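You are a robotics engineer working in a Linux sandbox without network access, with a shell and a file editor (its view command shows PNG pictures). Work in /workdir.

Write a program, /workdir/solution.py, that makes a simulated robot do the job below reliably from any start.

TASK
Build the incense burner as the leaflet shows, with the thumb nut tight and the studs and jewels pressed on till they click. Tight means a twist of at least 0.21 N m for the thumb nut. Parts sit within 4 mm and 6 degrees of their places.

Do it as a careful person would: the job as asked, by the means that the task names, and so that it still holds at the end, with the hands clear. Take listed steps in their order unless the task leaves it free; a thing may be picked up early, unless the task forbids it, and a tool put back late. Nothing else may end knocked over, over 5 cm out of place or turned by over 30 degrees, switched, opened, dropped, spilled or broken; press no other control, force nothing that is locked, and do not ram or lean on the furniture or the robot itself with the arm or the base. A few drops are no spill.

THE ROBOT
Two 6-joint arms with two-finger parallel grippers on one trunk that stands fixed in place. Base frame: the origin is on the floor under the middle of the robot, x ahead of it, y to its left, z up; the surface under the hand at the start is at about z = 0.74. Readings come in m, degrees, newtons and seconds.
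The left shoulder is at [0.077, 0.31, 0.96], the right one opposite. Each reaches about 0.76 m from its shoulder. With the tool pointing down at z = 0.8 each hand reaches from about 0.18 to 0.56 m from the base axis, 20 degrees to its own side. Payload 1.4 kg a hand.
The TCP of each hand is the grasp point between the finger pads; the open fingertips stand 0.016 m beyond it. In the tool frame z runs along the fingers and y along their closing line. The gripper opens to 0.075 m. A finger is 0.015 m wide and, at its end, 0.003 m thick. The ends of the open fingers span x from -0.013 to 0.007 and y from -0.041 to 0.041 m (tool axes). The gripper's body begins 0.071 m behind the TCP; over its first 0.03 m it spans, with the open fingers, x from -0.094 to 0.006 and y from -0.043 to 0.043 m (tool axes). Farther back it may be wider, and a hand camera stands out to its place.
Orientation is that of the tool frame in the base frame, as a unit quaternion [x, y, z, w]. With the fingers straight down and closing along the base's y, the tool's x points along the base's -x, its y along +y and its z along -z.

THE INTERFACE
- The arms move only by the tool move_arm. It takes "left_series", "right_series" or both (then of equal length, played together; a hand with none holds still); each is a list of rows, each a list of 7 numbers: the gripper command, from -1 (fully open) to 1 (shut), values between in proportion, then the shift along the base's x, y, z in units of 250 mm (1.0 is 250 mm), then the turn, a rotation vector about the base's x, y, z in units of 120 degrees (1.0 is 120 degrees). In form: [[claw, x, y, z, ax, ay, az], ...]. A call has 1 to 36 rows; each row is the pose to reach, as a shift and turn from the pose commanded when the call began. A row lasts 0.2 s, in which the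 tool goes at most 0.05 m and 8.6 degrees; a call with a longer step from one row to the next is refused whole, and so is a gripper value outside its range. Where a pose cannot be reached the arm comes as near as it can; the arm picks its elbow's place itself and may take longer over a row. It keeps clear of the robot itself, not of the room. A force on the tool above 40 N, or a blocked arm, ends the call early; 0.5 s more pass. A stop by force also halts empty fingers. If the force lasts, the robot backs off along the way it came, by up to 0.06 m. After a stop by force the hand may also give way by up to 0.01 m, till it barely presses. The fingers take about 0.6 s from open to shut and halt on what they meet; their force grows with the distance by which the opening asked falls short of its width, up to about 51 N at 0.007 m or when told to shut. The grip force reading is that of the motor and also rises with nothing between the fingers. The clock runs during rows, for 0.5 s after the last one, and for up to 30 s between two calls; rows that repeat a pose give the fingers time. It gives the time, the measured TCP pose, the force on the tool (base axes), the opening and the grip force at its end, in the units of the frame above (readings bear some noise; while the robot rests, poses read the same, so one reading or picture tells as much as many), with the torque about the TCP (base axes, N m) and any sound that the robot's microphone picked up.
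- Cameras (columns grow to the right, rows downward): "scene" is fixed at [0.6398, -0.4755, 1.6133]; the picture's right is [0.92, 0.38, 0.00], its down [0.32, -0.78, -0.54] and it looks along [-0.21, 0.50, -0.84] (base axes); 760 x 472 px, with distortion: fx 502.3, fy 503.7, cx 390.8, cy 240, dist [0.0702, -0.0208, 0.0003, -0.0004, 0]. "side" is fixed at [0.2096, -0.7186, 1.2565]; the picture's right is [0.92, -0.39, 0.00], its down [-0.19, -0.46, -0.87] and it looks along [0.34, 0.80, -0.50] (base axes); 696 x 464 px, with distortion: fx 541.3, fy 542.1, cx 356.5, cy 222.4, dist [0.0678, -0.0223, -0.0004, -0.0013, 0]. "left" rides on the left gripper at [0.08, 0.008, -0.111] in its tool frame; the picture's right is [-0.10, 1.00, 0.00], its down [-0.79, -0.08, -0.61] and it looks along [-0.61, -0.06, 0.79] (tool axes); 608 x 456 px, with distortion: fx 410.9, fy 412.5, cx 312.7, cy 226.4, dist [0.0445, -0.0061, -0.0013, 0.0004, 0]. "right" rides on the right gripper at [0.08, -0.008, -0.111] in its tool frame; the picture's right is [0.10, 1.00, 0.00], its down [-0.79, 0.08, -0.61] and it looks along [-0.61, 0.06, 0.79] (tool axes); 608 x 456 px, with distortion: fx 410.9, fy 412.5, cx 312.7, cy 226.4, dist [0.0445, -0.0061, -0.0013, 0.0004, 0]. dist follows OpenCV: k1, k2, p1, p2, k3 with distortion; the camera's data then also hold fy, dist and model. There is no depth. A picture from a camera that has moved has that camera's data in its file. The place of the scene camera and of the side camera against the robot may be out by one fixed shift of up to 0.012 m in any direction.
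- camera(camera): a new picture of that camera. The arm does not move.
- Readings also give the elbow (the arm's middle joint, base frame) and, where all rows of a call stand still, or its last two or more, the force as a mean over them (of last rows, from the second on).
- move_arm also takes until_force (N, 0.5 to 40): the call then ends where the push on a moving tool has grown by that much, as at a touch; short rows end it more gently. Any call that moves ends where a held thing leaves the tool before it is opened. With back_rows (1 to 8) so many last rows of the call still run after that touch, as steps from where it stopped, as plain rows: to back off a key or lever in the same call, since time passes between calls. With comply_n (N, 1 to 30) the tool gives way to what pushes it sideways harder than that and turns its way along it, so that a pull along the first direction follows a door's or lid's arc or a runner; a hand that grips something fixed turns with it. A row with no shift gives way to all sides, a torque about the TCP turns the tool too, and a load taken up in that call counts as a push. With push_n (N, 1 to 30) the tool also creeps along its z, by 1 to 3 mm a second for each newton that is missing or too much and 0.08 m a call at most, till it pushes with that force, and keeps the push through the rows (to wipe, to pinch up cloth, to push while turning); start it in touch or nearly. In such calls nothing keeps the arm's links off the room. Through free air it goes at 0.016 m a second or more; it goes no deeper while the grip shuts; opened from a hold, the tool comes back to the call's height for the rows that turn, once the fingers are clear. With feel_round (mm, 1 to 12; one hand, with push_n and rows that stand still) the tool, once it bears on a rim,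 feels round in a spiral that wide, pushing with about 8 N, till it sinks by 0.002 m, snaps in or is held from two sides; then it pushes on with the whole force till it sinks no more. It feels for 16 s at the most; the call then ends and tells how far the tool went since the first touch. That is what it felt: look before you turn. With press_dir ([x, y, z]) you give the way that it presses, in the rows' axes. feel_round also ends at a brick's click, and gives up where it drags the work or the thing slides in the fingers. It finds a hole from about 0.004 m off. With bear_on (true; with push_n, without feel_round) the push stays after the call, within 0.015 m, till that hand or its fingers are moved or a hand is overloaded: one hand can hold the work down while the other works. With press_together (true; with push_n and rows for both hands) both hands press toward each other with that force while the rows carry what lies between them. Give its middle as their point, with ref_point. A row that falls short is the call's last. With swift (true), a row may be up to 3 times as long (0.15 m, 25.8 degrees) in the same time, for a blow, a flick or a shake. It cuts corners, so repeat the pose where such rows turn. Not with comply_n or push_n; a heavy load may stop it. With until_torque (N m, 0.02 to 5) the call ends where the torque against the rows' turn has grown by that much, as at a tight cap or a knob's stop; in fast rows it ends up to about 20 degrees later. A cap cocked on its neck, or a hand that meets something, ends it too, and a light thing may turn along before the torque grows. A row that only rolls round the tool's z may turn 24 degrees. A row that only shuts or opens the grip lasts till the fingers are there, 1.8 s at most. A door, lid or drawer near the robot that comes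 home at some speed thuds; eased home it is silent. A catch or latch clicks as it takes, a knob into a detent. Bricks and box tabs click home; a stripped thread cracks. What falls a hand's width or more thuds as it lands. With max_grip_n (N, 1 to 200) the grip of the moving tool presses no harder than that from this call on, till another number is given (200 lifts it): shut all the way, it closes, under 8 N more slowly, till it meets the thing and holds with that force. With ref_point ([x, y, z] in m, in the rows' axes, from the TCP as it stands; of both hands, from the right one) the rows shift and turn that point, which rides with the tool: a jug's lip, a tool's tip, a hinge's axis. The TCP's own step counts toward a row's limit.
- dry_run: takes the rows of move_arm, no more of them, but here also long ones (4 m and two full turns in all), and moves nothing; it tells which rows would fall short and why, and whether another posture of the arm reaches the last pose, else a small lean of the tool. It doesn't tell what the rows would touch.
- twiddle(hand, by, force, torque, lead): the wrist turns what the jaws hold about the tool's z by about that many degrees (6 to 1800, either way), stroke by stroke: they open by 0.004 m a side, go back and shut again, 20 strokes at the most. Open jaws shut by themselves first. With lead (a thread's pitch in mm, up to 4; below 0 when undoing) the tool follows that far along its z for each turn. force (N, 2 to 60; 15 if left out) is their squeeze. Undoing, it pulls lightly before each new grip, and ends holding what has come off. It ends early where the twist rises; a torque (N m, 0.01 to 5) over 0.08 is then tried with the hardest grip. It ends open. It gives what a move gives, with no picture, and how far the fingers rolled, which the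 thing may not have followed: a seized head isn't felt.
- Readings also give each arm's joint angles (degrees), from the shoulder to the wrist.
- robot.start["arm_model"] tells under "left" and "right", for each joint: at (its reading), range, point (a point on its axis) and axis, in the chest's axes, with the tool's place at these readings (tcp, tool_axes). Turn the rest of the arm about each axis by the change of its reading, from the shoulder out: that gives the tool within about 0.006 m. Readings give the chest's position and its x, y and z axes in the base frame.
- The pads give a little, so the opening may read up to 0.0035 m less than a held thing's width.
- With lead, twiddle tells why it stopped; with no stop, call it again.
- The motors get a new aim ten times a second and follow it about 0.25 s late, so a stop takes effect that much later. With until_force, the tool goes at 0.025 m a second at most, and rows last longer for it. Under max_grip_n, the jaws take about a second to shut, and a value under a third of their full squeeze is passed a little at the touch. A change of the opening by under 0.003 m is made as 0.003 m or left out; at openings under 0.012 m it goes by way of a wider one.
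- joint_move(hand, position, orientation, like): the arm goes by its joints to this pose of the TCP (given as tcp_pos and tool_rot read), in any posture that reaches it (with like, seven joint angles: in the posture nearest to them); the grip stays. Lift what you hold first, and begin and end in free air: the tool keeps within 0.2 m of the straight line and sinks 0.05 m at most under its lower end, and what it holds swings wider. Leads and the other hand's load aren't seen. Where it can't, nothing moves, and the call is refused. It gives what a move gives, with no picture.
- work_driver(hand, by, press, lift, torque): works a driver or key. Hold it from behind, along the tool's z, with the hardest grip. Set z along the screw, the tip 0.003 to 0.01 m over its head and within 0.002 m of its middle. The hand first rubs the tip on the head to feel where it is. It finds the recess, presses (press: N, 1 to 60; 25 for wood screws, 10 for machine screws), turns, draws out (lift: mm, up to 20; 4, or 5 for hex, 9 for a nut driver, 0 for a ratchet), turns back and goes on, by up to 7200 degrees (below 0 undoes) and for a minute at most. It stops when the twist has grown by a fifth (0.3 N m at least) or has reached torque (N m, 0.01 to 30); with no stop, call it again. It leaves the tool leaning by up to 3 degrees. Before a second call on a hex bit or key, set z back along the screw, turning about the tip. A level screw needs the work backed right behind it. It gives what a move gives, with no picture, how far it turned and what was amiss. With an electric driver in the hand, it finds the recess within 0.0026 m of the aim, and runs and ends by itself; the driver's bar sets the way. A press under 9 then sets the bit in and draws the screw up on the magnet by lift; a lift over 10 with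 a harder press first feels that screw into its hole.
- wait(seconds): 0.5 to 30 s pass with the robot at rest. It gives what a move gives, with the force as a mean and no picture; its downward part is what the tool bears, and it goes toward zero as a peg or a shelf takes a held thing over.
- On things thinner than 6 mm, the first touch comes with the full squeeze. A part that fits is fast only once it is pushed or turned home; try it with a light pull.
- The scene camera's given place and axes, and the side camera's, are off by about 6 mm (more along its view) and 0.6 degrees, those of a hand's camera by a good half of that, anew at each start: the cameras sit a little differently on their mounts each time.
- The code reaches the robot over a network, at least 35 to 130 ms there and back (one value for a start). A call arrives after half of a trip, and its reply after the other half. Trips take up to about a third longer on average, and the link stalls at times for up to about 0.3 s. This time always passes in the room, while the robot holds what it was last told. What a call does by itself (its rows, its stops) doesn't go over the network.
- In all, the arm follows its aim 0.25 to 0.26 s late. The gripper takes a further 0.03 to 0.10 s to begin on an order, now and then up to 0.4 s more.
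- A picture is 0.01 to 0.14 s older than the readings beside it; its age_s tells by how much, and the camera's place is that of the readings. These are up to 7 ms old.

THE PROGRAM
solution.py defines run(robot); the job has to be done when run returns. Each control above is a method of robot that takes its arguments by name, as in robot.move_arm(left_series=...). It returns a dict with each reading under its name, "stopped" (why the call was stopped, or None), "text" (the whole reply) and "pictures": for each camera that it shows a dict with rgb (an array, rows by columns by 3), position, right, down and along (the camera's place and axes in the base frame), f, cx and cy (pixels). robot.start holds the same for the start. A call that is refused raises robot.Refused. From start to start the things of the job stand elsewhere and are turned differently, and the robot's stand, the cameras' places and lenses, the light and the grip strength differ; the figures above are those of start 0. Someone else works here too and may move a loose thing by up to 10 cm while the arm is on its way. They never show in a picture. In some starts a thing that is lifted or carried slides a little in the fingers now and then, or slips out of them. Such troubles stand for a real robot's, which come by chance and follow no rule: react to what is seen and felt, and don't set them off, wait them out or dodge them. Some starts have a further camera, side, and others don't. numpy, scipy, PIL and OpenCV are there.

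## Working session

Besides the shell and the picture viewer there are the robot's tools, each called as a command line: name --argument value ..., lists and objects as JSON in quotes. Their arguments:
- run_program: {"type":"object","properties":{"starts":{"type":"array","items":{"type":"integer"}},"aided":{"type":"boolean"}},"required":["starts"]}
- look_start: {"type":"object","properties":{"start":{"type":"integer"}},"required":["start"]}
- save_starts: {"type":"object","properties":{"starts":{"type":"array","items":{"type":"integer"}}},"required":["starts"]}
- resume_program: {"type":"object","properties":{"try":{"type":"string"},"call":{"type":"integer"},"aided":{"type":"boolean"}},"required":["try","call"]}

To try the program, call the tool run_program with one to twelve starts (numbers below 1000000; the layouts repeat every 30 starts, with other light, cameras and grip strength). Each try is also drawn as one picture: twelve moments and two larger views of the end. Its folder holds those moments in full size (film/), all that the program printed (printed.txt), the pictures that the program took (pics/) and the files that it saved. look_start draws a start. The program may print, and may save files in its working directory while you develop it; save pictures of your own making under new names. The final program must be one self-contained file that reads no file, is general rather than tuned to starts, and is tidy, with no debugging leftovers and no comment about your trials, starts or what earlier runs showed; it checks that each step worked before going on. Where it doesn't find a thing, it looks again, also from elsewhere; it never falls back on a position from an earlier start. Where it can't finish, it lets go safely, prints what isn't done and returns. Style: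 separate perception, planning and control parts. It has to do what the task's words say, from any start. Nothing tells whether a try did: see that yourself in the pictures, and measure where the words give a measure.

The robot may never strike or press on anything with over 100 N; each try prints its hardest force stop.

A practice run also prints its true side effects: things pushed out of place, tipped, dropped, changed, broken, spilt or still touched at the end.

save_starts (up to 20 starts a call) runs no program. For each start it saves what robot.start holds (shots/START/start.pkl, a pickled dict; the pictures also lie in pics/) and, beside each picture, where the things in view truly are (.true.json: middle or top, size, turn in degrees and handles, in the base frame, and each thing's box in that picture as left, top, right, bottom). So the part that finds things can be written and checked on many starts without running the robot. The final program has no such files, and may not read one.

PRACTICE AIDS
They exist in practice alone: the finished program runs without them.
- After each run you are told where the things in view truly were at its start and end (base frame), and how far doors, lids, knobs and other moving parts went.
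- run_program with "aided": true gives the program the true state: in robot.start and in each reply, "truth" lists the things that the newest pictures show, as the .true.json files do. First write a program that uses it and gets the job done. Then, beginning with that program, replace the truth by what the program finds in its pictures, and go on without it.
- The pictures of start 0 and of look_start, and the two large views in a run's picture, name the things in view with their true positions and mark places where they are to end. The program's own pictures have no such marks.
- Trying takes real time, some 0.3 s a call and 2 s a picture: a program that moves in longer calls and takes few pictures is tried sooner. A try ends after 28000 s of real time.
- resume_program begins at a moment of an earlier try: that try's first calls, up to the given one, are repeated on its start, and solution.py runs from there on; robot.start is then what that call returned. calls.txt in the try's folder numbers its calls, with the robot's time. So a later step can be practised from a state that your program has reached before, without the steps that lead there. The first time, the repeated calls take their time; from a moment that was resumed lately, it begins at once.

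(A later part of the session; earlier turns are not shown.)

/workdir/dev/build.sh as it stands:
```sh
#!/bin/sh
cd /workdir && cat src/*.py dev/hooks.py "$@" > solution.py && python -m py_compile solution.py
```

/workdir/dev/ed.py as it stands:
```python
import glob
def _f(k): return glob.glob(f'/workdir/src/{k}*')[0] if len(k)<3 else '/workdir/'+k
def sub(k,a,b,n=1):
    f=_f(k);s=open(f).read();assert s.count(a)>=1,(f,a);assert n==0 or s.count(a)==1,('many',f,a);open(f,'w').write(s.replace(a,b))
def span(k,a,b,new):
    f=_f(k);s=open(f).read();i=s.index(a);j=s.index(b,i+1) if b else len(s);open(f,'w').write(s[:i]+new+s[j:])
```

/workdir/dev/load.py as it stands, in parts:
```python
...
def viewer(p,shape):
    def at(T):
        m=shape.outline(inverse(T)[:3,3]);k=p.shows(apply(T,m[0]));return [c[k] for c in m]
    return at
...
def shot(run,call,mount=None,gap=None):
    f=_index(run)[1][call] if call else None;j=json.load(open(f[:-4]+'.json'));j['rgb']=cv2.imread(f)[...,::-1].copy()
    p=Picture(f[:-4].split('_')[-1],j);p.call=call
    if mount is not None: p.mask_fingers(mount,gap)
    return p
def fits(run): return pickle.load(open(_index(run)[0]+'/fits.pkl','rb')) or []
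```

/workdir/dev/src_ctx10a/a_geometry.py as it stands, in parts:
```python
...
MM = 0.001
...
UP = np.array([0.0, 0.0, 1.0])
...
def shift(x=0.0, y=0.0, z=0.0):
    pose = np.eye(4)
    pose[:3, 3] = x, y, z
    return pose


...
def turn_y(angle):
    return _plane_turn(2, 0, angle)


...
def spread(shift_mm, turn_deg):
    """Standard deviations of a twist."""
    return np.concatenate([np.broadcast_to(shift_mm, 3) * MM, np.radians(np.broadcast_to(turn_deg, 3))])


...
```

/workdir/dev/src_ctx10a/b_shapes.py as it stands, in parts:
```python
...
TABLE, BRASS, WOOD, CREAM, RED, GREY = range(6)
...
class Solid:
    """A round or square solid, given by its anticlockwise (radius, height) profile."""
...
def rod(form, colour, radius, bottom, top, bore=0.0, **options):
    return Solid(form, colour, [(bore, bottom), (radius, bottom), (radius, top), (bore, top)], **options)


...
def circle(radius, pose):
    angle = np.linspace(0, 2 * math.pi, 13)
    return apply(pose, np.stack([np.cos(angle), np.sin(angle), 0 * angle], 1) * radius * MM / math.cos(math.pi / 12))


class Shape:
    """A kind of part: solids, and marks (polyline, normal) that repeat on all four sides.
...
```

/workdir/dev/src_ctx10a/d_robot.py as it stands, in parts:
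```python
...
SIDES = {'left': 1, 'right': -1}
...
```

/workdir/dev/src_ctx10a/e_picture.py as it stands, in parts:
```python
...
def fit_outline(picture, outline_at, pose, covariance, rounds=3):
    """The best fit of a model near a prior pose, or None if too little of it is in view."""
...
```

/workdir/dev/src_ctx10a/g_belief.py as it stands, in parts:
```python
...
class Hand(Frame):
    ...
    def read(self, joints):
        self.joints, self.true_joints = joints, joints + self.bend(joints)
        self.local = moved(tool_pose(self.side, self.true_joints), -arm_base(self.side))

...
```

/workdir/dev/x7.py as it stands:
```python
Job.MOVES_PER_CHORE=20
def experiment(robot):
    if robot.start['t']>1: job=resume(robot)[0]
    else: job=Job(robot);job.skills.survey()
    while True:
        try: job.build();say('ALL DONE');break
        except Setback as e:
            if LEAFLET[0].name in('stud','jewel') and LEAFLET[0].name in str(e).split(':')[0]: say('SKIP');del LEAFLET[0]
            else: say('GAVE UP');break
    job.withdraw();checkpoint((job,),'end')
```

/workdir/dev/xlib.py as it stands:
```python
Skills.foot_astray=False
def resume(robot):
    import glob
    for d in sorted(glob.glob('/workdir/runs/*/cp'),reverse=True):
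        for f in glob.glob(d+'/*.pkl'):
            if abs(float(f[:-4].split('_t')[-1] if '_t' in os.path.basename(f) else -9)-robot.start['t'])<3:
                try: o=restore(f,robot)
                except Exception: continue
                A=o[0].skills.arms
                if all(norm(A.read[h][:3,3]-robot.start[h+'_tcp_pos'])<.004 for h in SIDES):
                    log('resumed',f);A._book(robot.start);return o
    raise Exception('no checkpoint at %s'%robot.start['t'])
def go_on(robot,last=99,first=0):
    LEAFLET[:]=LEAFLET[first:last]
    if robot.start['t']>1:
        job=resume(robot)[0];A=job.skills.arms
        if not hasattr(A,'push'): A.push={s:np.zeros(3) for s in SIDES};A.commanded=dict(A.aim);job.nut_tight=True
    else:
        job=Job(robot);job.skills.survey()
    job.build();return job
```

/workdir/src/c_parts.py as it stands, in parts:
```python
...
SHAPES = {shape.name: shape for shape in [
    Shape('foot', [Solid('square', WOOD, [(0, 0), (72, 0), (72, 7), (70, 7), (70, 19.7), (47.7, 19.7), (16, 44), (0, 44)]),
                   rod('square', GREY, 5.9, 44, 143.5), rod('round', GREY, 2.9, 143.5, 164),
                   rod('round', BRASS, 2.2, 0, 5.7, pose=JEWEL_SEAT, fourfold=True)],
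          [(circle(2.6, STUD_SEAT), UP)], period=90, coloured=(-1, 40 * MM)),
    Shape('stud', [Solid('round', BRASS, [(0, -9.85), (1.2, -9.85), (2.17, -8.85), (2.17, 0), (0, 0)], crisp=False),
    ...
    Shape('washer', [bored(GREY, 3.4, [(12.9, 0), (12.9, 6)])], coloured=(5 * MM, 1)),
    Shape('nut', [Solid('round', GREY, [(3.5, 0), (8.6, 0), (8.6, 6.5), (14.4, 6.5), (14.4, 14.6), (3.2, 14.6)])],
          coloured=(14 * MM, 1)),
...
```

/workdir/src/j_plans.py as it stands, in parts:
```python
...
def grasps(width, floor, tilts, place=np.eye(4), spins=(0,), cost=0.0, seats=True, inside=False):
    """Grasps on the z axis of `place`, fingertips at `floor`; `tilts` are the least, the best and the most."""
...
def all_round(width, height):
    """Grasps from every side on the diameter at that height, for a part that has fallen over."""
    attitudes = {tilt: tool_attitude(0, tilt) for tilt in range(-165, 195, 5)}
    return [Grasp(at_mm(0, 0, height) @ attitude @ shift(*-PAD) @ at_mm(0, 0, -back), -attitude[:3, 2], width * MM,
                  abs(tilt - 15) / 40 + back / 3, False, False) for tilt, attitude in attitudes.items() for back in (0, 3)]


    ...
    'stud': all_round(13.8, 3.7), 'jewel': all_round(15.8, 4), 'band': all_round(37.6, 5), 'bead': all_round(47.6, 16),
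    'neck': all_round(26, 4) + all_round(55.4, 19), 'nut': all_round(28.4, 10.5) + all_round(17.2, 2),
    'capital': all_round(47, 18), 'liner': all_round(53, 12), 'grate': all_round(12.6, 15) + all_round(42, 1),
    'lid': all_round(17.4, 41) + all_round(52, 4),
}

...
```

```bash
cd /workdir && awk -F'[][]' '($2>=792 && $2<=808)||($2>=881 && $2<=901)||($2>=958 && $2<=971)' runs/038_start201/log.txt | grep -v -E "fit \w+ (strip|liner|lid|body|grate|capital|foot)" | cut -c1-140; H=380 python dev/v.py 4 038s201:785,796,798,800,885,887,889,962,964,966,976 2>&1 | tr '\n' ' '
```

```text
[792]     fit left nut n171 sup 0.64 surprise 3.2 [ 5.6  3.8 -0.4  0.   0.   0. ]
[792]     fit left nut n171 sup 0.64 surprise 1.4 [ 5.6  3.8 -0.4  0.   0.   0. ]
[792]     fit left nut n171 sup 0.64 surprise 0.3 [-0.1 -0.  -0.2  0.   0.   0. ]
[792] ## SETBACK the nut lies another way round
[792] ## move nut right cost 9.8 tilt 0 [528.  14. 747.] to [366.  50. 892.]
[796]     fit right nut n262 sup 0.49 surprise 1.7 [ 2.1  1.5  4.   0.3 -0.4 -0. ]
[796]     fit right nut n262 sup 0.50 surprise 1.6 [ 2.6  1.8  3.8  0.3 -0.3 -0. ]
[796]     fit right nut n262 sup 0.49 surprise 0.1 [ 0.  0.  0.  0.  0. -0.]
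[797]       nudge r [-0.8 -3.9 22.2] -> [ 0.   0.3 -0.  -0.1 -0.1 -0. ] F [0.8, 1.1, 1.5]
[798]     fit right nut n264 sup 0.46 surprise 1.4 [ 0.5 -1.1  0.1 -0.1  0.   0. ]
[798]     fit right nut n264 sup 0.45 surprise 0.5 [ 0.5 -1.2  0.1 -0.1  0.1  0. ]
[799]       nudge r [-0.4  1.4  9.9] -> [-0.4  1.7 -0.1 -0.  -0.2  0.1] F [-0.4, -0.1, 1.2]
[800]      gap r 0.0 -> 25.9 58.9
[801]      gap r 31.2 -> 30.8 0.1
[802]       nudge r [-0.2  1.4 -2.7] -> [-2.3 -0.1 -4.6 -0.1  0.3 -0.1] F [0.0, -0.9, -0.5]
[803]       nudge r [-2.3 -0.1 -4.6] -> [-1.  -0.9 -3.8 -0.1  0.3 -0.1] F [-0.6, 0.0, -0.7]
[804]       nudge r [-1.  -0.9 -3.8] -> [-0.3 -0.  -2.1 -0.1  0.3 -0.1] F [-0.8, 0.6, -1.0]
[805]       nudge r [-0.3 -0.  -2.1] -> [ 0.5  0.4  0.8 -0.   0.1  0. ] F [0.5, 0.1, 0.3]
[806]      gap r 0.0 -> 25.6 59.1
[807]      gap r 31.2 -> 31.6 0.0
[807] ## SETBACK the nut is not in the fingers
[808] ## move nut right cost 8.9 tilt 0 [528.  14. 747.] to [366.  50. 892.]
[881]     fit left nut n172 sup 0.62 surprise 1.8 [ 1.1  0.2 -1.  -0.1  0.1  0. ]
[881]     fit left nut n172 sup 0.62 surprise 1.3 [ 1.1  0.3 -0.9  0.   0.1  0. ]
[881]     fit left nut n172 sup 0.62 surprise 1.0 [-0.  -0.2 -0.6  0.   0.1  0. ]
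[881] ## SETBACK the nut lies another way round
[881] ## move nut right cost 9.2 tilt 0 [421. 202. 747.] to [367.  49. 892.]
[885]     fit right nut n262 sup 0.47 surprise 0.9 [-0.7  0.2  2.2  0.3  0.  -0. ]
[885]     fit right nut n262 sup 0.47 surprise 0.8 [-0.9  0.1  2.3  0.3  0.   0. ]
[885]     fit right nut n262 sup 0.47 surprise 0.3 [-0.2 -0.1  0.1  0.   0.1 -0. ]
[886]       nudge r [ 1.1 -1.2 22.8] -> [ 2.1  1.7  2.3  0.5 -0.4  0. ] F [0.0, -0.4, -0.1]
[887]     fit right nut n265 sup 0.46 surprise 1.5 [-1.1  0.8  0.  -0.1  0.1 -0. ]
[887]     fit right nut n263 sup 0.46 surprise 0.5 [-1.2  0.8  0.  -0.1  0.1 -0. ]
[888]       nudge r [3.1 1.  2.3] -> [ 0.1 -0.3 -0.6 -0.3  0.1 -0.1] F [-1.1, -1.6, 1.9]
[889]       nudge r [ 0.1 -0.3  9.4] -> [-1.1 -0.8  1.7 -0.1 -0.1 -0.1] F [0.6, -0.9, 1.1]
[890]       nudge r [-1.1 -0.8  1.7] -> [-1.5 -1.4 -1.4 -0.4  0.1 -0.1] F [-3.2, -6.1, 1.2]
[891]       nudge r [-1.5 -1.4 -1.4] -> [ 0.1 -0.6 -1.5 -0.2 -0.1  0.1] F [-2.0, -0.9, 1.2]
[892]       nudge r [ 0.1 -0.6 -1.5] -> [-0.2 -0.2 -1.6  0.   0.2  0.1] F [-1.4, -0.9, 0.7]
[893]       nudge r [-0.2 -0.2 -1.6] -> [ 0.1  0.6 -0.2  0.2  0.1  0.1] F [0.0, -0.1, 0.5]
[894]      gap r 0.0 -> 27.4 59.9
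[895]      gap r 31.2 -> 31.4 0.1
[896]       nudge r [-0.2  0.9 -2.9] -> [-0.4 -0.7 -4.3 -0.1  0.2  0.1] F [0.1, 1.5, -0.6]
[897]       nudge r [-0.4 -0.7 -4.3] -> [-0.8 -1.3 -3.1 -0.3  0.   0. ] F [0.6, 2.5, -0.9]
[898]       nudge r [-0.8 -1.3 -3.1] -> [-0.4 -1.1 -1.6 -0.3  0.2  0. ] F [-0.4, 0.0, -1.0]
[899]       nudge r [-0.4 -1.1 -1.6] -> [ 0.3  0.   0.6  0.1 -0.2  0.1] F [0.0, 0.1, -0.3]
[900]      gap r 0.0 -> 25.7 58.8
[901]      gap r 31.2 -> 30.7 0.0
[901] ## SETBACK the nut is not in the fingers
[958] ## move nut left cost 6.9 tilt 0 [423. 204. 747.] to [400. -80. 740.]
[962]     fit left nut n201 sup 0.52 surprise 1.2 [ 0.3 -0.3 -1.8  0.1 -0.1 -0. ]
[962]     fit left nut n201 sup 0.52 surprise 1.2 [ 0.3 -0.3 -1.8  0.1 -0.2  0. ]
[962]     fit left nut n201 sup 0.52 surprise 0.9 [ 0.1  0.  -0.9  0.1 -0.1  0. ]
[963]       nudge l [ 3.4  0.4 26. ] -> [ 0.4  0.5  1.6 -0.1 -0.   0.4] F [-0.1, 0.0, 0.3]
[964]     fit left nut n207 sup 0.53 surprise 2.2 [ 0.7  0.2 -1.8  0.1 -0.   0. ]
[964]     fit left nut n207 sup 0.53 surprise 1.8 [ 0.8  0.2 -2.   0.1 -0.   0. ]
[965]       nudge l [-0.5  0.6 12.6] -> [-1.2 -0.7 -0.8  0.   0.3  0.1] F [-1.4, 1.8, 1.6]
[966]      gap l 0.0 -> 27.6 59.0
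[967]      gap l 31.2 -> 31.6 0.1
[968]       nudge l [-1.3 -0.3 -3.3] -> [-1.4 -0.5 -3.   0.   0.   0.1] F [3.3, 0.9, 1.2]
[969]       nudge l [-1.4 -0.5 -3. ] -> [ 0.8 -0.6  0.4 -0.1 -0.1 -0.1] F [-1.2, 0.2, 0.5]
[970]      gap l 0.0 -> 27.5 58.9
[971]      gap l 31.2 -> 31.5 0.0
[971] ## SETBACK the nut is not in the fingers
no 800 no 889 no 966 
```

View /workdir/dev/v.png

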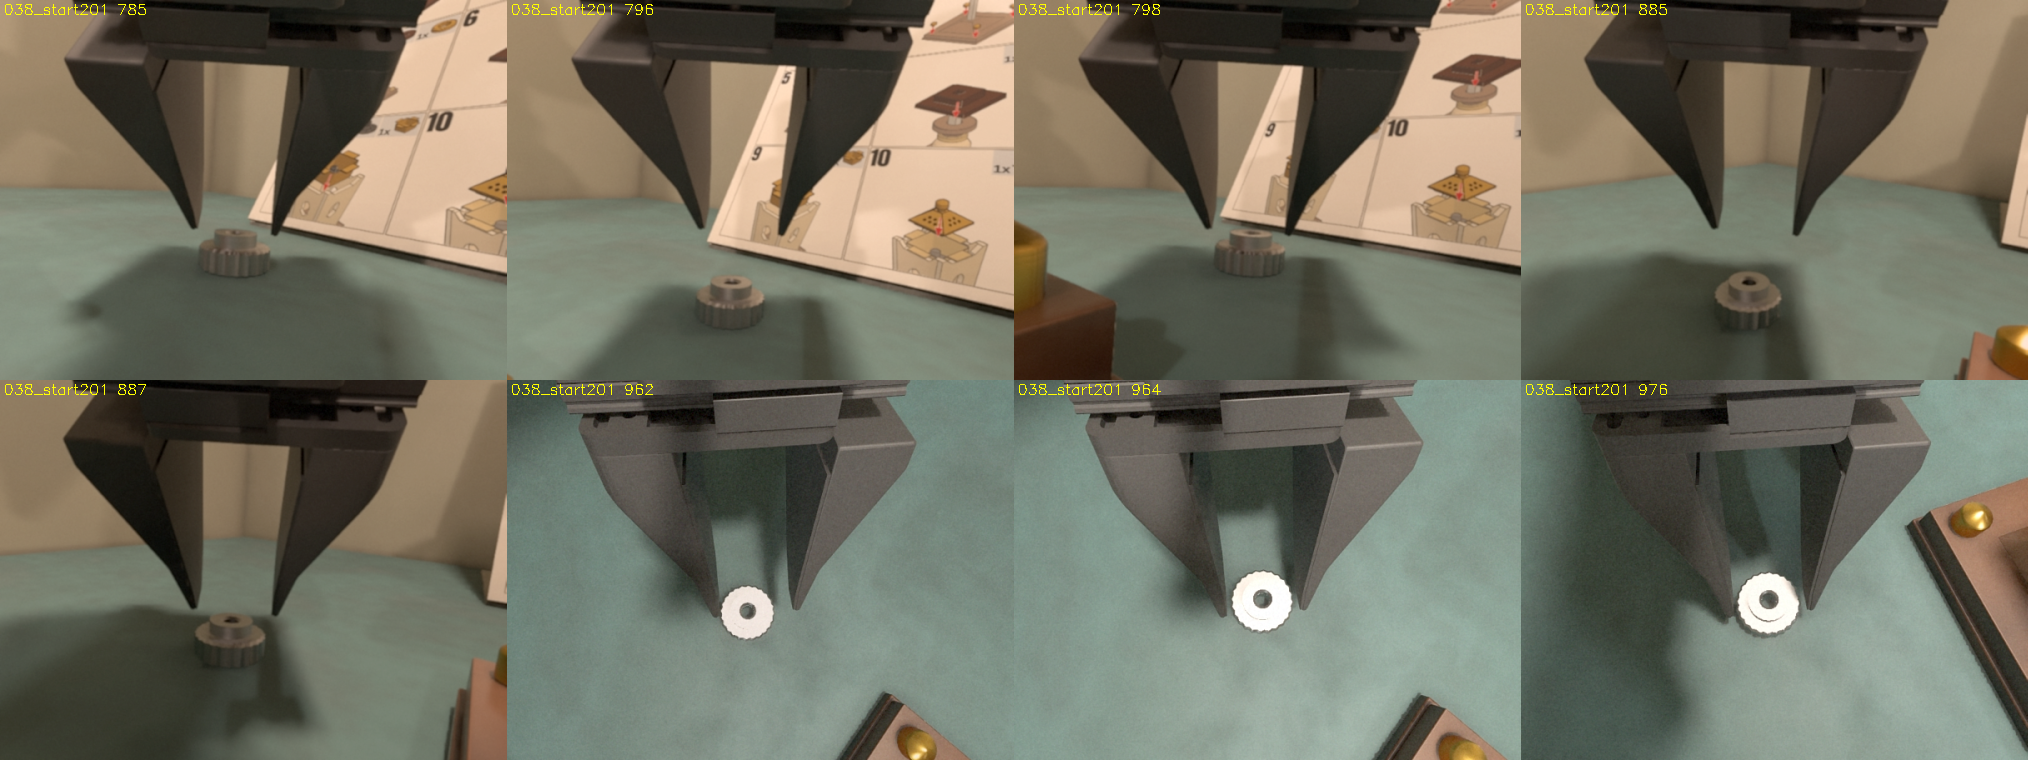

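```bash
cd /workdir && PYTHONPATH=dev python - <<'E'
from ed import *
sub('j','''    'neck': all_round(26, 4) + all_round(55.4, 19), 'nut': all_round(28.4, 10.5) + all_round(17.2, 2),
    'capital': all_round(47, 18), 'liner': all_round(53, 12), 'grate': all_round(12.6, 15) + all_round(42, 1),
    'lid': all_round(17.4, 41) + all_round(52, 4),
''','''    'neck': all_round(26, 4) + all_round(55.4, 19), 'capital': all_round(47, 18), 'liner': all_round(53, 12),
    'nut': all_round(28.4, 10.5) + grasps(17.2, -4.5, (-20, 5, 30), turn_y(180), seats=False),
    'grate': all_round(12.6, 15) + all_round(42, 1), 'lid': all_round(17.4, 41) + all_round(52, 4),
''')
E
sed -n 1,135p src/b_shapes.py
```

```text
# =============================================================================
# The kit's shapes
# =============================================================================

TABLE, BRASS, WOOD, CREAM, RED, GREY = range(6)
QUARTERS = [turn_z(90 * k) for k in range(4)]


class Solid:
    """A round or square solid, given by its anticlockwise (radius, height) profile."""

    CELL = 0.25 * MM
    BORDER = 24

    def __init__(self, form, colour, profile, pose=None, fourfold=False, stretch=0.0, outlined=True, crisp=True):
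        self.round = form == 'round'
        self.colour, self.fourfold, self.outlined, self.crisp = colour, fourfold, outlined, crisp
        self.profile = np.array(profile, float) * MM
        self.stretch = stretch * MM
        self.pose = np.eye(4) if pose is None else pose
        self.to_local = None if pose is None else inverse(pose)
        self.copies = [q @ self.pose for q in QUARTERS] if fourfold else [self.pose]
        side = unit(np.roll(self.profile, -1, 0) - self.profile)
        self.normals = np.stack([side[:, 1], -side[:, 0]], 1)
        self._tabulate_distance()

    def _tabulate_distance(self):
        self.floor = self.profile[:, 1].min() - self.BORDER * self.CELL
        cells = (self.profile - [0, self.floor]) / self.CELL
        width, height = (cells.max(0) + self.BORDER).astype(int)
        inside = np.zeros((height, width), np.uint8)
        cv2.fillPoly(inside, [np.round(cells).astype(np.int32)], 1)
        depth, height_over = (cv2.distanceTransform(m, cv2.DIST_L2, 5) for m in (inside, 1 - inside))
        self.table = (height_over - np.maximum(depth - 1, 0)) * self.CELL

    def distance(self, points):
        """Signed distance of points from the surface, negative inside."""
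        if self.fourfold:
            a, b = np.abs(points[..., 0]), np.abs(points[..., 1])
            points = np.stack([np.maximum(a, b), np.minimum(a, b), points[..., 2]], -1)
        if self.to_local is not None:
            points = apply(self.to_local, points)
        x, y = np.abs(points[..., 0]), np.abs(points[..., 1])
        radius = np.sqrt(x * x + y * y) if self.round else np.maximum(x, y - self.stretch)
        u, v = radius / self.CELL + 0.5, (points[..., 2] - self.floor) / self.CELL + 0.5
        cu = np.minimum(u, self.table.shape[1] - 1)
        cv = np.minimum(np.maximum(v, 0), self.table.shape[0] - 1)
        return self.table[cv.astype(int), cu.astype(int)] + np.sqrt((u - cu) ** 2 + (v - cv) ** 2) * self.CELL

    def _ring(self, radius, height, spacing):
        """Points round the solid at one level, with outward directions."""
        if self.round:
            angle = np.linspace(0, 2 * math.pi, max(10, int(2 * math.pi * radius / spacing)), endpoint=False)
            outward = np.stack([np.cos(angle), np.sin(angle), 0 * angle], 1)
            return outward * radius + height * UP, outward
        points, tangents = along_polyline(self._corners(radius, height)[[0, 1, 2, 3, 0]], spacing)
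        return points, np.cross(tangents, UP)

    def _corners(self, radius, height):
        signs = np.array([[1, 1, 1], [-1, 1, 1], [-1, -1, 1], [1, -1, 1]])
        return signs * [radius, radius + self.stretch, height]

    def creases(self, spacing):
        """Rows of (point, tangent, normal of one face, normal of the other face)."""
        rows = []
        for i, (radius, height) in enumerate(self.profile):
            before, after = self.normals[i - 1], self.normals[i]
            if radius > 0:
                points, outward = self._ring(radius, height, spacing)
                faces = [outward * n[0] + UP * n[1] for n in (before, after)]
                rows.append(np.stack([points, np.cross(UP, outward), *faces], 1))
            following = self.profile[(i + 1) % len(self.profile)]
            if not self.round and radius > 0 and abs(after[0]) > 0.1:
                for k in range(4):
                    ends = [self._corners(*level)[k] for level in ((radius, height), following)]
                    points, tangents = along_polyline(ends, spacing)
                    faces = [np.tile(QUARTERS[j % 4][:3, 0] * after[0] + UP * after[1], (len(points), 1))
                             for j in (k, k + 1)]
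                    rows.append(np.stack([points, tangents, *faces], 1))
        rows = np.concatenate(rows)
        return np.concatenate([rows @ c[:3, :3].T + np.outer([1, 0, 0, 0], c[:3, 3]) for c in self.copies])

    def limbs(self, eye, spacing):
        """Lines along which a round solid curves away from the eye: (points, tangents, normals)."""
        found = []
        for copy in self.copies if self.round else ():
            e = (eye - copy[:3, 3]) @ copy[:3, :3]
            reach, toward = math.hypot(e[0], e[1]) + 1e-9, math.atan2(e[1], e[0])
            for a, b, n in zip(self.profile, np.roll(self.profile, -1, 0), self.normals):
                cosine = (a[0] - n[1] * (e[2] - a[1]) / n[0]) / reach if n[0] > 0.1 else 1
                for sign in (-1, 1) if abs(cosine) < 1 else ():
                    angle = toward + sign * math.acos(cosine)
                    outward = copy[:3, 0] * math.cos(angle) + copy[:3, 1] * math.sin(angle)
                    ends = [copy[:3, 3] + outward * r + copy[:3, 2] * z for r, z in (a, b)]
                    points, tangents = along_polyline(ends, spacing)
                    found.append((points, tangents, np.tile(outward * n[0] + copy[:3, 2] * n[1], (len(points), 1))))
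        return found


def rod(form, colour, radius, bottom, top, bore=0.0, **options):
    return Solid(form, colour, [(bore, bottom), (radius, bottom), (radius, top), (bore, top)], **options)


def bored(colour, bore, outside, chamfer=1.3):
    top = outside[-1][1]
    inside = [(bore + chamfer, top), (bore, top - chamfer), (bore, chamfer), (bore + chamfer, 0)]
    return Solid('round', colour, outside + inside)


def at_mm(x, y, z):
    return shift(x * MM, y * MM, z * MM)


def circle(radius, pose):
    angle = np.linspace(0, 2 * math.pi, 13)
    return apply(pose, np.stack([np.cos(angle), np.sin(angle), 0 * angle], 1) * radius * MM / math.cos(math.pi / 12))


class Shape:
    """A kind of part: solids, and marks (polyline, normal) that repeat on all four sides.

    `period` is the turn after which it looks the same (0: round); `coloured` is
    the range of heights in which it shows its main material.
    """

    def __init__(self, name, solids, marks=(), period=0, edges_below=1.0, coloured=(-1.0, 1.0)):
        self.name, self.solids, self.period = name, solids, period
        rows = [s.creases(3 * MM)[:, 0] for s in solids]
        cloud = np.concatenate(rows)
        self.low, self.high = cloud.min(0), cloud.max(0)
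        self.centre = np.array([0, 0, (self.low[2] + self.high[2]) / 2])
        self.size = np.linalg.norm(cloud - self.centre, axis=1).max()
        self.radius = np.linalg.norm(cloud[:, :2], axis=1).max()
        cell = min(max(self.size / 4, 4 * MM), 14 * MM)
        self.cloud = cloud[np.unique(np.round(cloud / cell), axis=0, return_index=True)[1]]
```

```bash
cd /workdir && cat > dev/t41.py <<'E'
exec(open('/workdir/dev/load.py').read())
K=rod('round', GREY, 14.4, 6.5, 14.6, bore=3.2)
S={'now':SHAPES['nut'],
 'A':Shape('nut', [K, rod('round', GREY, 8.6, 0, 8, bore=3.3)]),
 'D':Shape('nut', [K, rod('round', GREY, 8.6, 0, 8,crisp=False)],[(circle(3.3,np.eye(4)),-UP)]),
 'E':Shape('nut', [Solid('round', GREY, [(3.5,0),(8.6,0),(8.6,6.5),(14.4,6.5),(14.4,14.6),(3.2,14.6)])],[(circle(3.3,np.eye(4)),-UP)]),
 'F':Shape('nut', [Solid('round', GREY, [(3.2,0),(8.9,0),(8.9,6.2),(14.4,6.2),(14.4,14.6),(3.2,14.6)])]),
 'G':Shape('nut', [Solid('round', GREY, [(3.2,0),(8.6,0),(8.6,5.9),(14.4,5.9),(14.4,14.6),(3.2,14.6)])]),
 'H':Shape('nut', [Solid('round', GREY, [(3.2,0),(8.6,0),(8.6,5.5),(14.4,5.5),(14.4,14.6),(3.2,14.6)])]),
 }
C=np.diag(spread(1.5,.5)**2)
for run in ['038_start201','036_start203','036_start204','036_start205','036_start206']:
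    F=list({x[0]:x for x in fits(run) if x[2]=='nut' and not x[8] and x[0]>40 and x[1] in SIDES}.values())
    F=F[::2] if '038' in run else F[:2]
    for f in F:
        p=shot(run,f[0],f[5],f[6]);out='';T=f[3]
        if T[:3,2]@T[:3,3]>0: T=T@shift(z=21.1*MM)@turn_y(180)
        for k,s in S.items():
            r=[fit_outline(p,viewer(p,s),U,C) for U in (T,T@shift(z=21.1*MM)@turn_y(180))]
            out+=' | %s %.2f %.2f %.2f'%(k,r[0].merit,r[1].merit,r[1].merit*r[1].count/r[0].merit/r[0].count)
        print(run[-3:],f[0],out)
E
python dev/t41.py
```

```text
201 779  | now 0.60 0.55 1.42 | A 0.59 0.53 1.25 | D 0.61 0.61 1.74 | E 0.60 0.60 2.11 | F 0.61 0.55 1.39 | G 0.62 0.59 1.47 | H 0.62 0.60 1.48
201 792  | now 0.64 0.59 1.43 | A 0.63 0.58 1.27 | D 0.65 0.66 1.76 | E 0.64 0.64 2.12 | F 0.66 0.58 1.36 | G 0.67 0.63 1.46 | H 0.67 0.63 1.47
201 798  | now 0.35 0.45 1.58 | A 0.35 0.50 1.53 | D 0.35 0.51 1.90 | E 0.35 0.53 2.53 | F 0.39 0.56 1.76 | G 0.39 0.59 1.86 | H 0.35 0.56 1.96
201 812  | now 0.45 0.47 1.32 | A 0.45 0.51 1.25 | D 0.45 0.49 1.47 | E 0.45 0.47 1.77 | F 0.45 0.54 1.47 | G 0.45 0.56 1.58 | H 0.40 0.54 1.67
201 828  | now 0.45 0.47 1.31 | A 0.45 0.50 1.24 | D 0.45 0.46 1.37 | E 0.45 0.43 1.66 | F 0.45 0.54 1.48 | G 0.44 0.54 1.55 | H 0.39 0.51 1.62
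201 842  | now 0.49 0.57 1.43 | A 0.49 0.58 1.27 | D 0.49 0.55 1.45 | E 0.49 0.52 1.79 | F 0.48 0.59 1.49 | G 0.51 0.68 1.62 | H 0.46 0.61 1.62
201 862  | now 0.55 0.57 1.32 | A 0.55 0.60 1.21 | D 0.55 0.59 1.45 | E 0.55 0.54 1.68 | F 0.55 0.64 1.47 | G 0.52 0.64 1.53 | H 0.48 0.60 1.59
201 885  | now 0.43 0.47 1.40 | A 0.43 0.51 1.34 | D 0.43 0.47 1.49 | E 0.43 0.43 1.74 | F 0.42 0.52 1.57 | G 0.42 0.52 1.59 | H 0.41 0.49 1.53
201 904  | now 0.45 0.47 1.33 | A 0.45 0.52 1.29 | D 0.45 0.47 1.43 | E 0.45 0.42 1.63 | F 0.44 0.53 1.53 | G 0.43 0.52 1.54 | H 0.40 0.49 1.56
201 926  | now 0.60 0.52 1.28 | A 0.57 0.48 1.12 | D 0.63 0.49 1.54 | E 0.60 0.46 1.65 | F 0.57 0.55 1.36 | G 0.59 0.50 1.24 | H 0.58 0.49 1.22
201 946  | now 0.43 0.48 1.43 | A 0.43 0.52 1.38 | D 0.43 0.45 1.45 | E 0.43 0.41 1.69 | F 0.43 0.53 1.60 | G 0.43 0.50 1.53 | H 0.41 0.47 1.47
201 962  | now 0.81 0.53 0.99 | A 0.76 0.54 0.98 | D 0.87 0.42 1.03 | E 0.81 0.39 1.07 | F 0.82 0.54 0.96 | G 0.82 0.52 0.96 | H 0.82 0.52 0.96
201 974  | now 0.67 0.49 1.09 | A 0.62 0.46 1.03 | D 0.71 0.50 1.39 | E 0.67 0.46 1.50 | F 0.67 0.51 1.11 | G 0.66 0.46 1.02 | H 0.65 0.45 0.99
203 704  | now 0.56 0.39 0.98 | A 0.56 0.44 0.96 | D 0.56 0.39 1.03 | E 0.56 0.34 1.15 | F 0.55 0.38 0.95 | G 0.56 0.40 1.03 | H 0.57 0.41 1.12
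203 706  | now 0.57 0.36 0.82 | A 0.57 0.39 0.79 | D 0.57 0.35 0.88 | E 0.57 0.33 1.04 | F 0.57 0.34 0.77 | G 0.55 0.34 0.82 | H 0.56 0.36 0.86
204 619  | now 0.64 0.41 0.82 | A 0.64 0.47 0.82 | D 0.64 0.44 0.92 | E 0.64 0.37 0.99 | F 0.63 0.41 0.81 | G 0.61 0.38 0.80 | H 0.57 0.34 0.77
204 621  | now 0.62 0.45 0.91 | A 0.62 0.51 0.90 | D 0.62 0.46 0.98 | E 0.62 0.39 1.06 | F 0.61 0.43 0.86 | G 0.58 0.42 0.88 | H 0.53 0.36 0.84
205 671  | now 0.59 0.37 0.97 | A 0.54 0.39 0.99 | D 0.59 0.36 1.06 | E 0.59 0.34 1.20 | F 0.59 0.37 0.96 | G 0.58 0.36 0.97 | H 0.58 0.36 0.96
205 673  | now 0.58 0.37 1.02 | A 0.55 0.39 0.98 | D 0.58 0.34 0.99 | E 0.58 0.32 1.16 | F 0.58 0.37 1.01 | G 0.56 0.36 1.00 | H 0.55 0.35 0.99
206 656  | now 0.59 0.37 0.98 | A 0.54 0.40 1.02 | D 0.60 0.32 0.93 | E 0.59 0.30 1.06 | F 0.59 0.37 0.98 | G 0.59 0.37 1.00 | H 0.58 0.37 0.99
206 658  | now 0.48 0.31 1.01 | A 0.45 0.33 1.00 | D 0.48 0.30 1.08 | E 0.48 0.28 1.24 | F 0.48 0.31 1.00 | G 0.47 0.30 1.02 | H 0.47 0.30 1.00
```

```bash
cd /workdir && PYTHONPATH=dev python - <<'E'
from ed import *
sub('c','[(3.5, 0), (8.6, 0), (8.6, 6.5), (14.4, 6.5), (14.4, 14.6), (3.2, 14.6)]','[(3.2, 0), (8.9, 0), (8.9, 6.2), (14.4, 6.2), (14.4, 14.6), (3.2, 14.6)]')
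sub('j','grasps(17.2, -4.5,','grasps(17.8, -4.3,')
E
dev/build.sh dev/xlib.py dev/x7.py
```

```text
(no output)
```

resume_program --try "036_start201" --call 775

```text
start 201: the program ran to its end; ended at 1666 s after 367 calls; force stops 0; side effects: none; picture: runs/039_start201/film.png
truly, at the start (base frame, m): burner foot middle [0.495, -0.08, 0.822], turned 78.0 degrees; brass band middle [0.312, 0.266, 0.745], turned -164.0 degrees; turned bead middle [0.457, 0.364, 0.756], turned -170.0 degrees; brass band middle [0.439, 0.166, 0.745], turned -40.0 degrees; flared neck middle [0.4, 0.25, 0.752], turned 95.0 degrees; square capital middle [0.543, 0.074, 0.753], turned -99.0 degrees; thick washer middle [0.635, 0.259, 0.743], turned 169.0 degrees; burner body middle [0.538, -0.261, 0.79], turned -107.0 degrees; brass liner middle [0.608, -0.422, 0.758], turned -37.0 degrees; iron grate middle [0.48, -0.44, 0.75], turned 66.0 degrees; pierced lid middle [0.303, -0.1, 0.766], turned -151.0 degrees; thumb nut middle [0.492, 0.247, 0.747], turned 172.0 degrees; brass corner stud middle [0.32, 0.04, 0.749], turned 36.0 degrees; red jewel middle [0.335, -0.007, 0.746], turned -84.0 degrees; brass corner stud middle [0.229, -0.11, 0.749], turned -89.0 degrees; red jewel middle [0.187, -0.217, 0.746], turned -83.0 degrees
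truly, at the end (base frame, m): burner foot middle [0.366, 0.046, 0.822], turned 89.0 degrees; square capital middle [0.366, 0.046, 0.872], turned -90.0 degrees; thick washer middle [0.366, 0.046, 0.888], turned 110.0 degrees; burner body middle [0.367, 0.047, 0.919], turned -91.0 degrees; brass liner middle [0.365, 0.047, 0.944], turned 89.0 degrees; iron grate middle [0.365, 0.046, 0.94], turned 125.0 degrees; pierced lid middle [0.367, 0.048, 0.981], turned -91.0 degrees; thumb nut middle [0.366, 0.046, 0.899], turned 30.0 degrees; brass corner stud middle [0.425, 0.103, 0.762], turned -86.0 degrees; brass corner stud middle [0.309, 0.105, 0.761], turned -121.0 degrees; brass corner stud middle [0.424, -0.013, 0.761], turned 46.0 degrees; red jewel middle [0.404, 0.046, 0.776], turned 162.0 degrees; brass corner stud middle [0.308, -0.011, 0.761], turned 13.0 degrees; red jewel middle [0.366, 0.009, 0.776], turned -180.0 degrees; stud block middle [0.295, -0.282, 0.746], turned -90.0 degrees
```

```bash
cd /workdir; grep '##' runs/039_start201/log.txt | cut -c1-150 | head -70
```

```text
[775] ## move nut left cost 2.8 tilt 0 [521.  19. 747.] to [366.  51. 892.]
[779] ## SETBACK the nut lies another way round
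[779] ## move nut right cost 8.3 tilt 25 [528.  16. 747.] to [366.  51. 892.]
[790] ## pass cost 7.8 [491. -22. 997.]
[810] ## fit nut left cost 0.1 tilt 3 [-41.  34.  74.  65.  -2.   1.]
[837] ## DONE nut [-1.2 -0.3  4.2  0.4 -0.1  0. ]  cpu 5
[837] ## tighten left
[963] ## SETBACK the left arm was stopped (stopped in row 3 (left hand): the torque grew by the amount asked; the commanded pose is now the measured o
[1008] ## TIGHT [-1.  -0.   0.9 -0.  -0.8  0. ]
[1008] ## refit Squaring capital [-0.2 -0.2 -0.1  0.5 -0.2 -6.3]
[1008] ## square left -6.3
[1030] ## SQUARED -0.1
[1030] ## move body right cost 0.3 tilt 20 [ 537. -254.  790.] to [365.  51. 869.]
[1040] ## fit body right cost 0.3 tilt 19 [44. 27. 75. 62. -9. 44.]
[1055] ## DONE body [ 0.4 -0.7  0.1 -0.3 -0.  -0.1]  cpu 15
[1055] ## move liner right cost 0.6 tilt 30 [ 608. -414.  758.] to [366.  53. 926.]
[1066] ## fit liner right cost 0.3 tilt 30 [ 43.  29.  74.  55.  21. -41.]
[1082] ## DONE liner [ 0.9  1.3 -0.4  0.   0.3  0.5]  cpu 17
[1082] ## move grate right cost 0.2 tilt 25 [ 480. -434.  750.] to [364.  56. 929.]
[1097] ## fit grate right cost 0.4 tilt 22 [49. 34. 67. 60. -2.  3.]
[1112] ## DONE grate [ 1.1  0.5  0.1 -0.5  0.4 -0. ]  cpu 19
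[1112] ## move lid left cost 0.2 tilt 20 [302. -93. 766.] to [364.  56. 956.]
[1123] ## fit lid left cost 0.1 tilt 20 [-41.  16.  78.  64.   8. -28.]
[1141] ## DONE lid [-1.1 -0.4 -0.1  0.   0.5  0.5]  cpu 23
[1141] ## ALL DONE
```

```bash
cd /workdir && C=$(grep camera runs/039_start201/calls.txt | awk '$1>788 && $1<840 {print $1}' | awk 'NR%3==1' | tr '\n' ',' | sed 's/,$//'); H=300 python dev/v.py 4 039s201:$C; cp -r src dev/src_ctx11a
```

```text
(no output)
```

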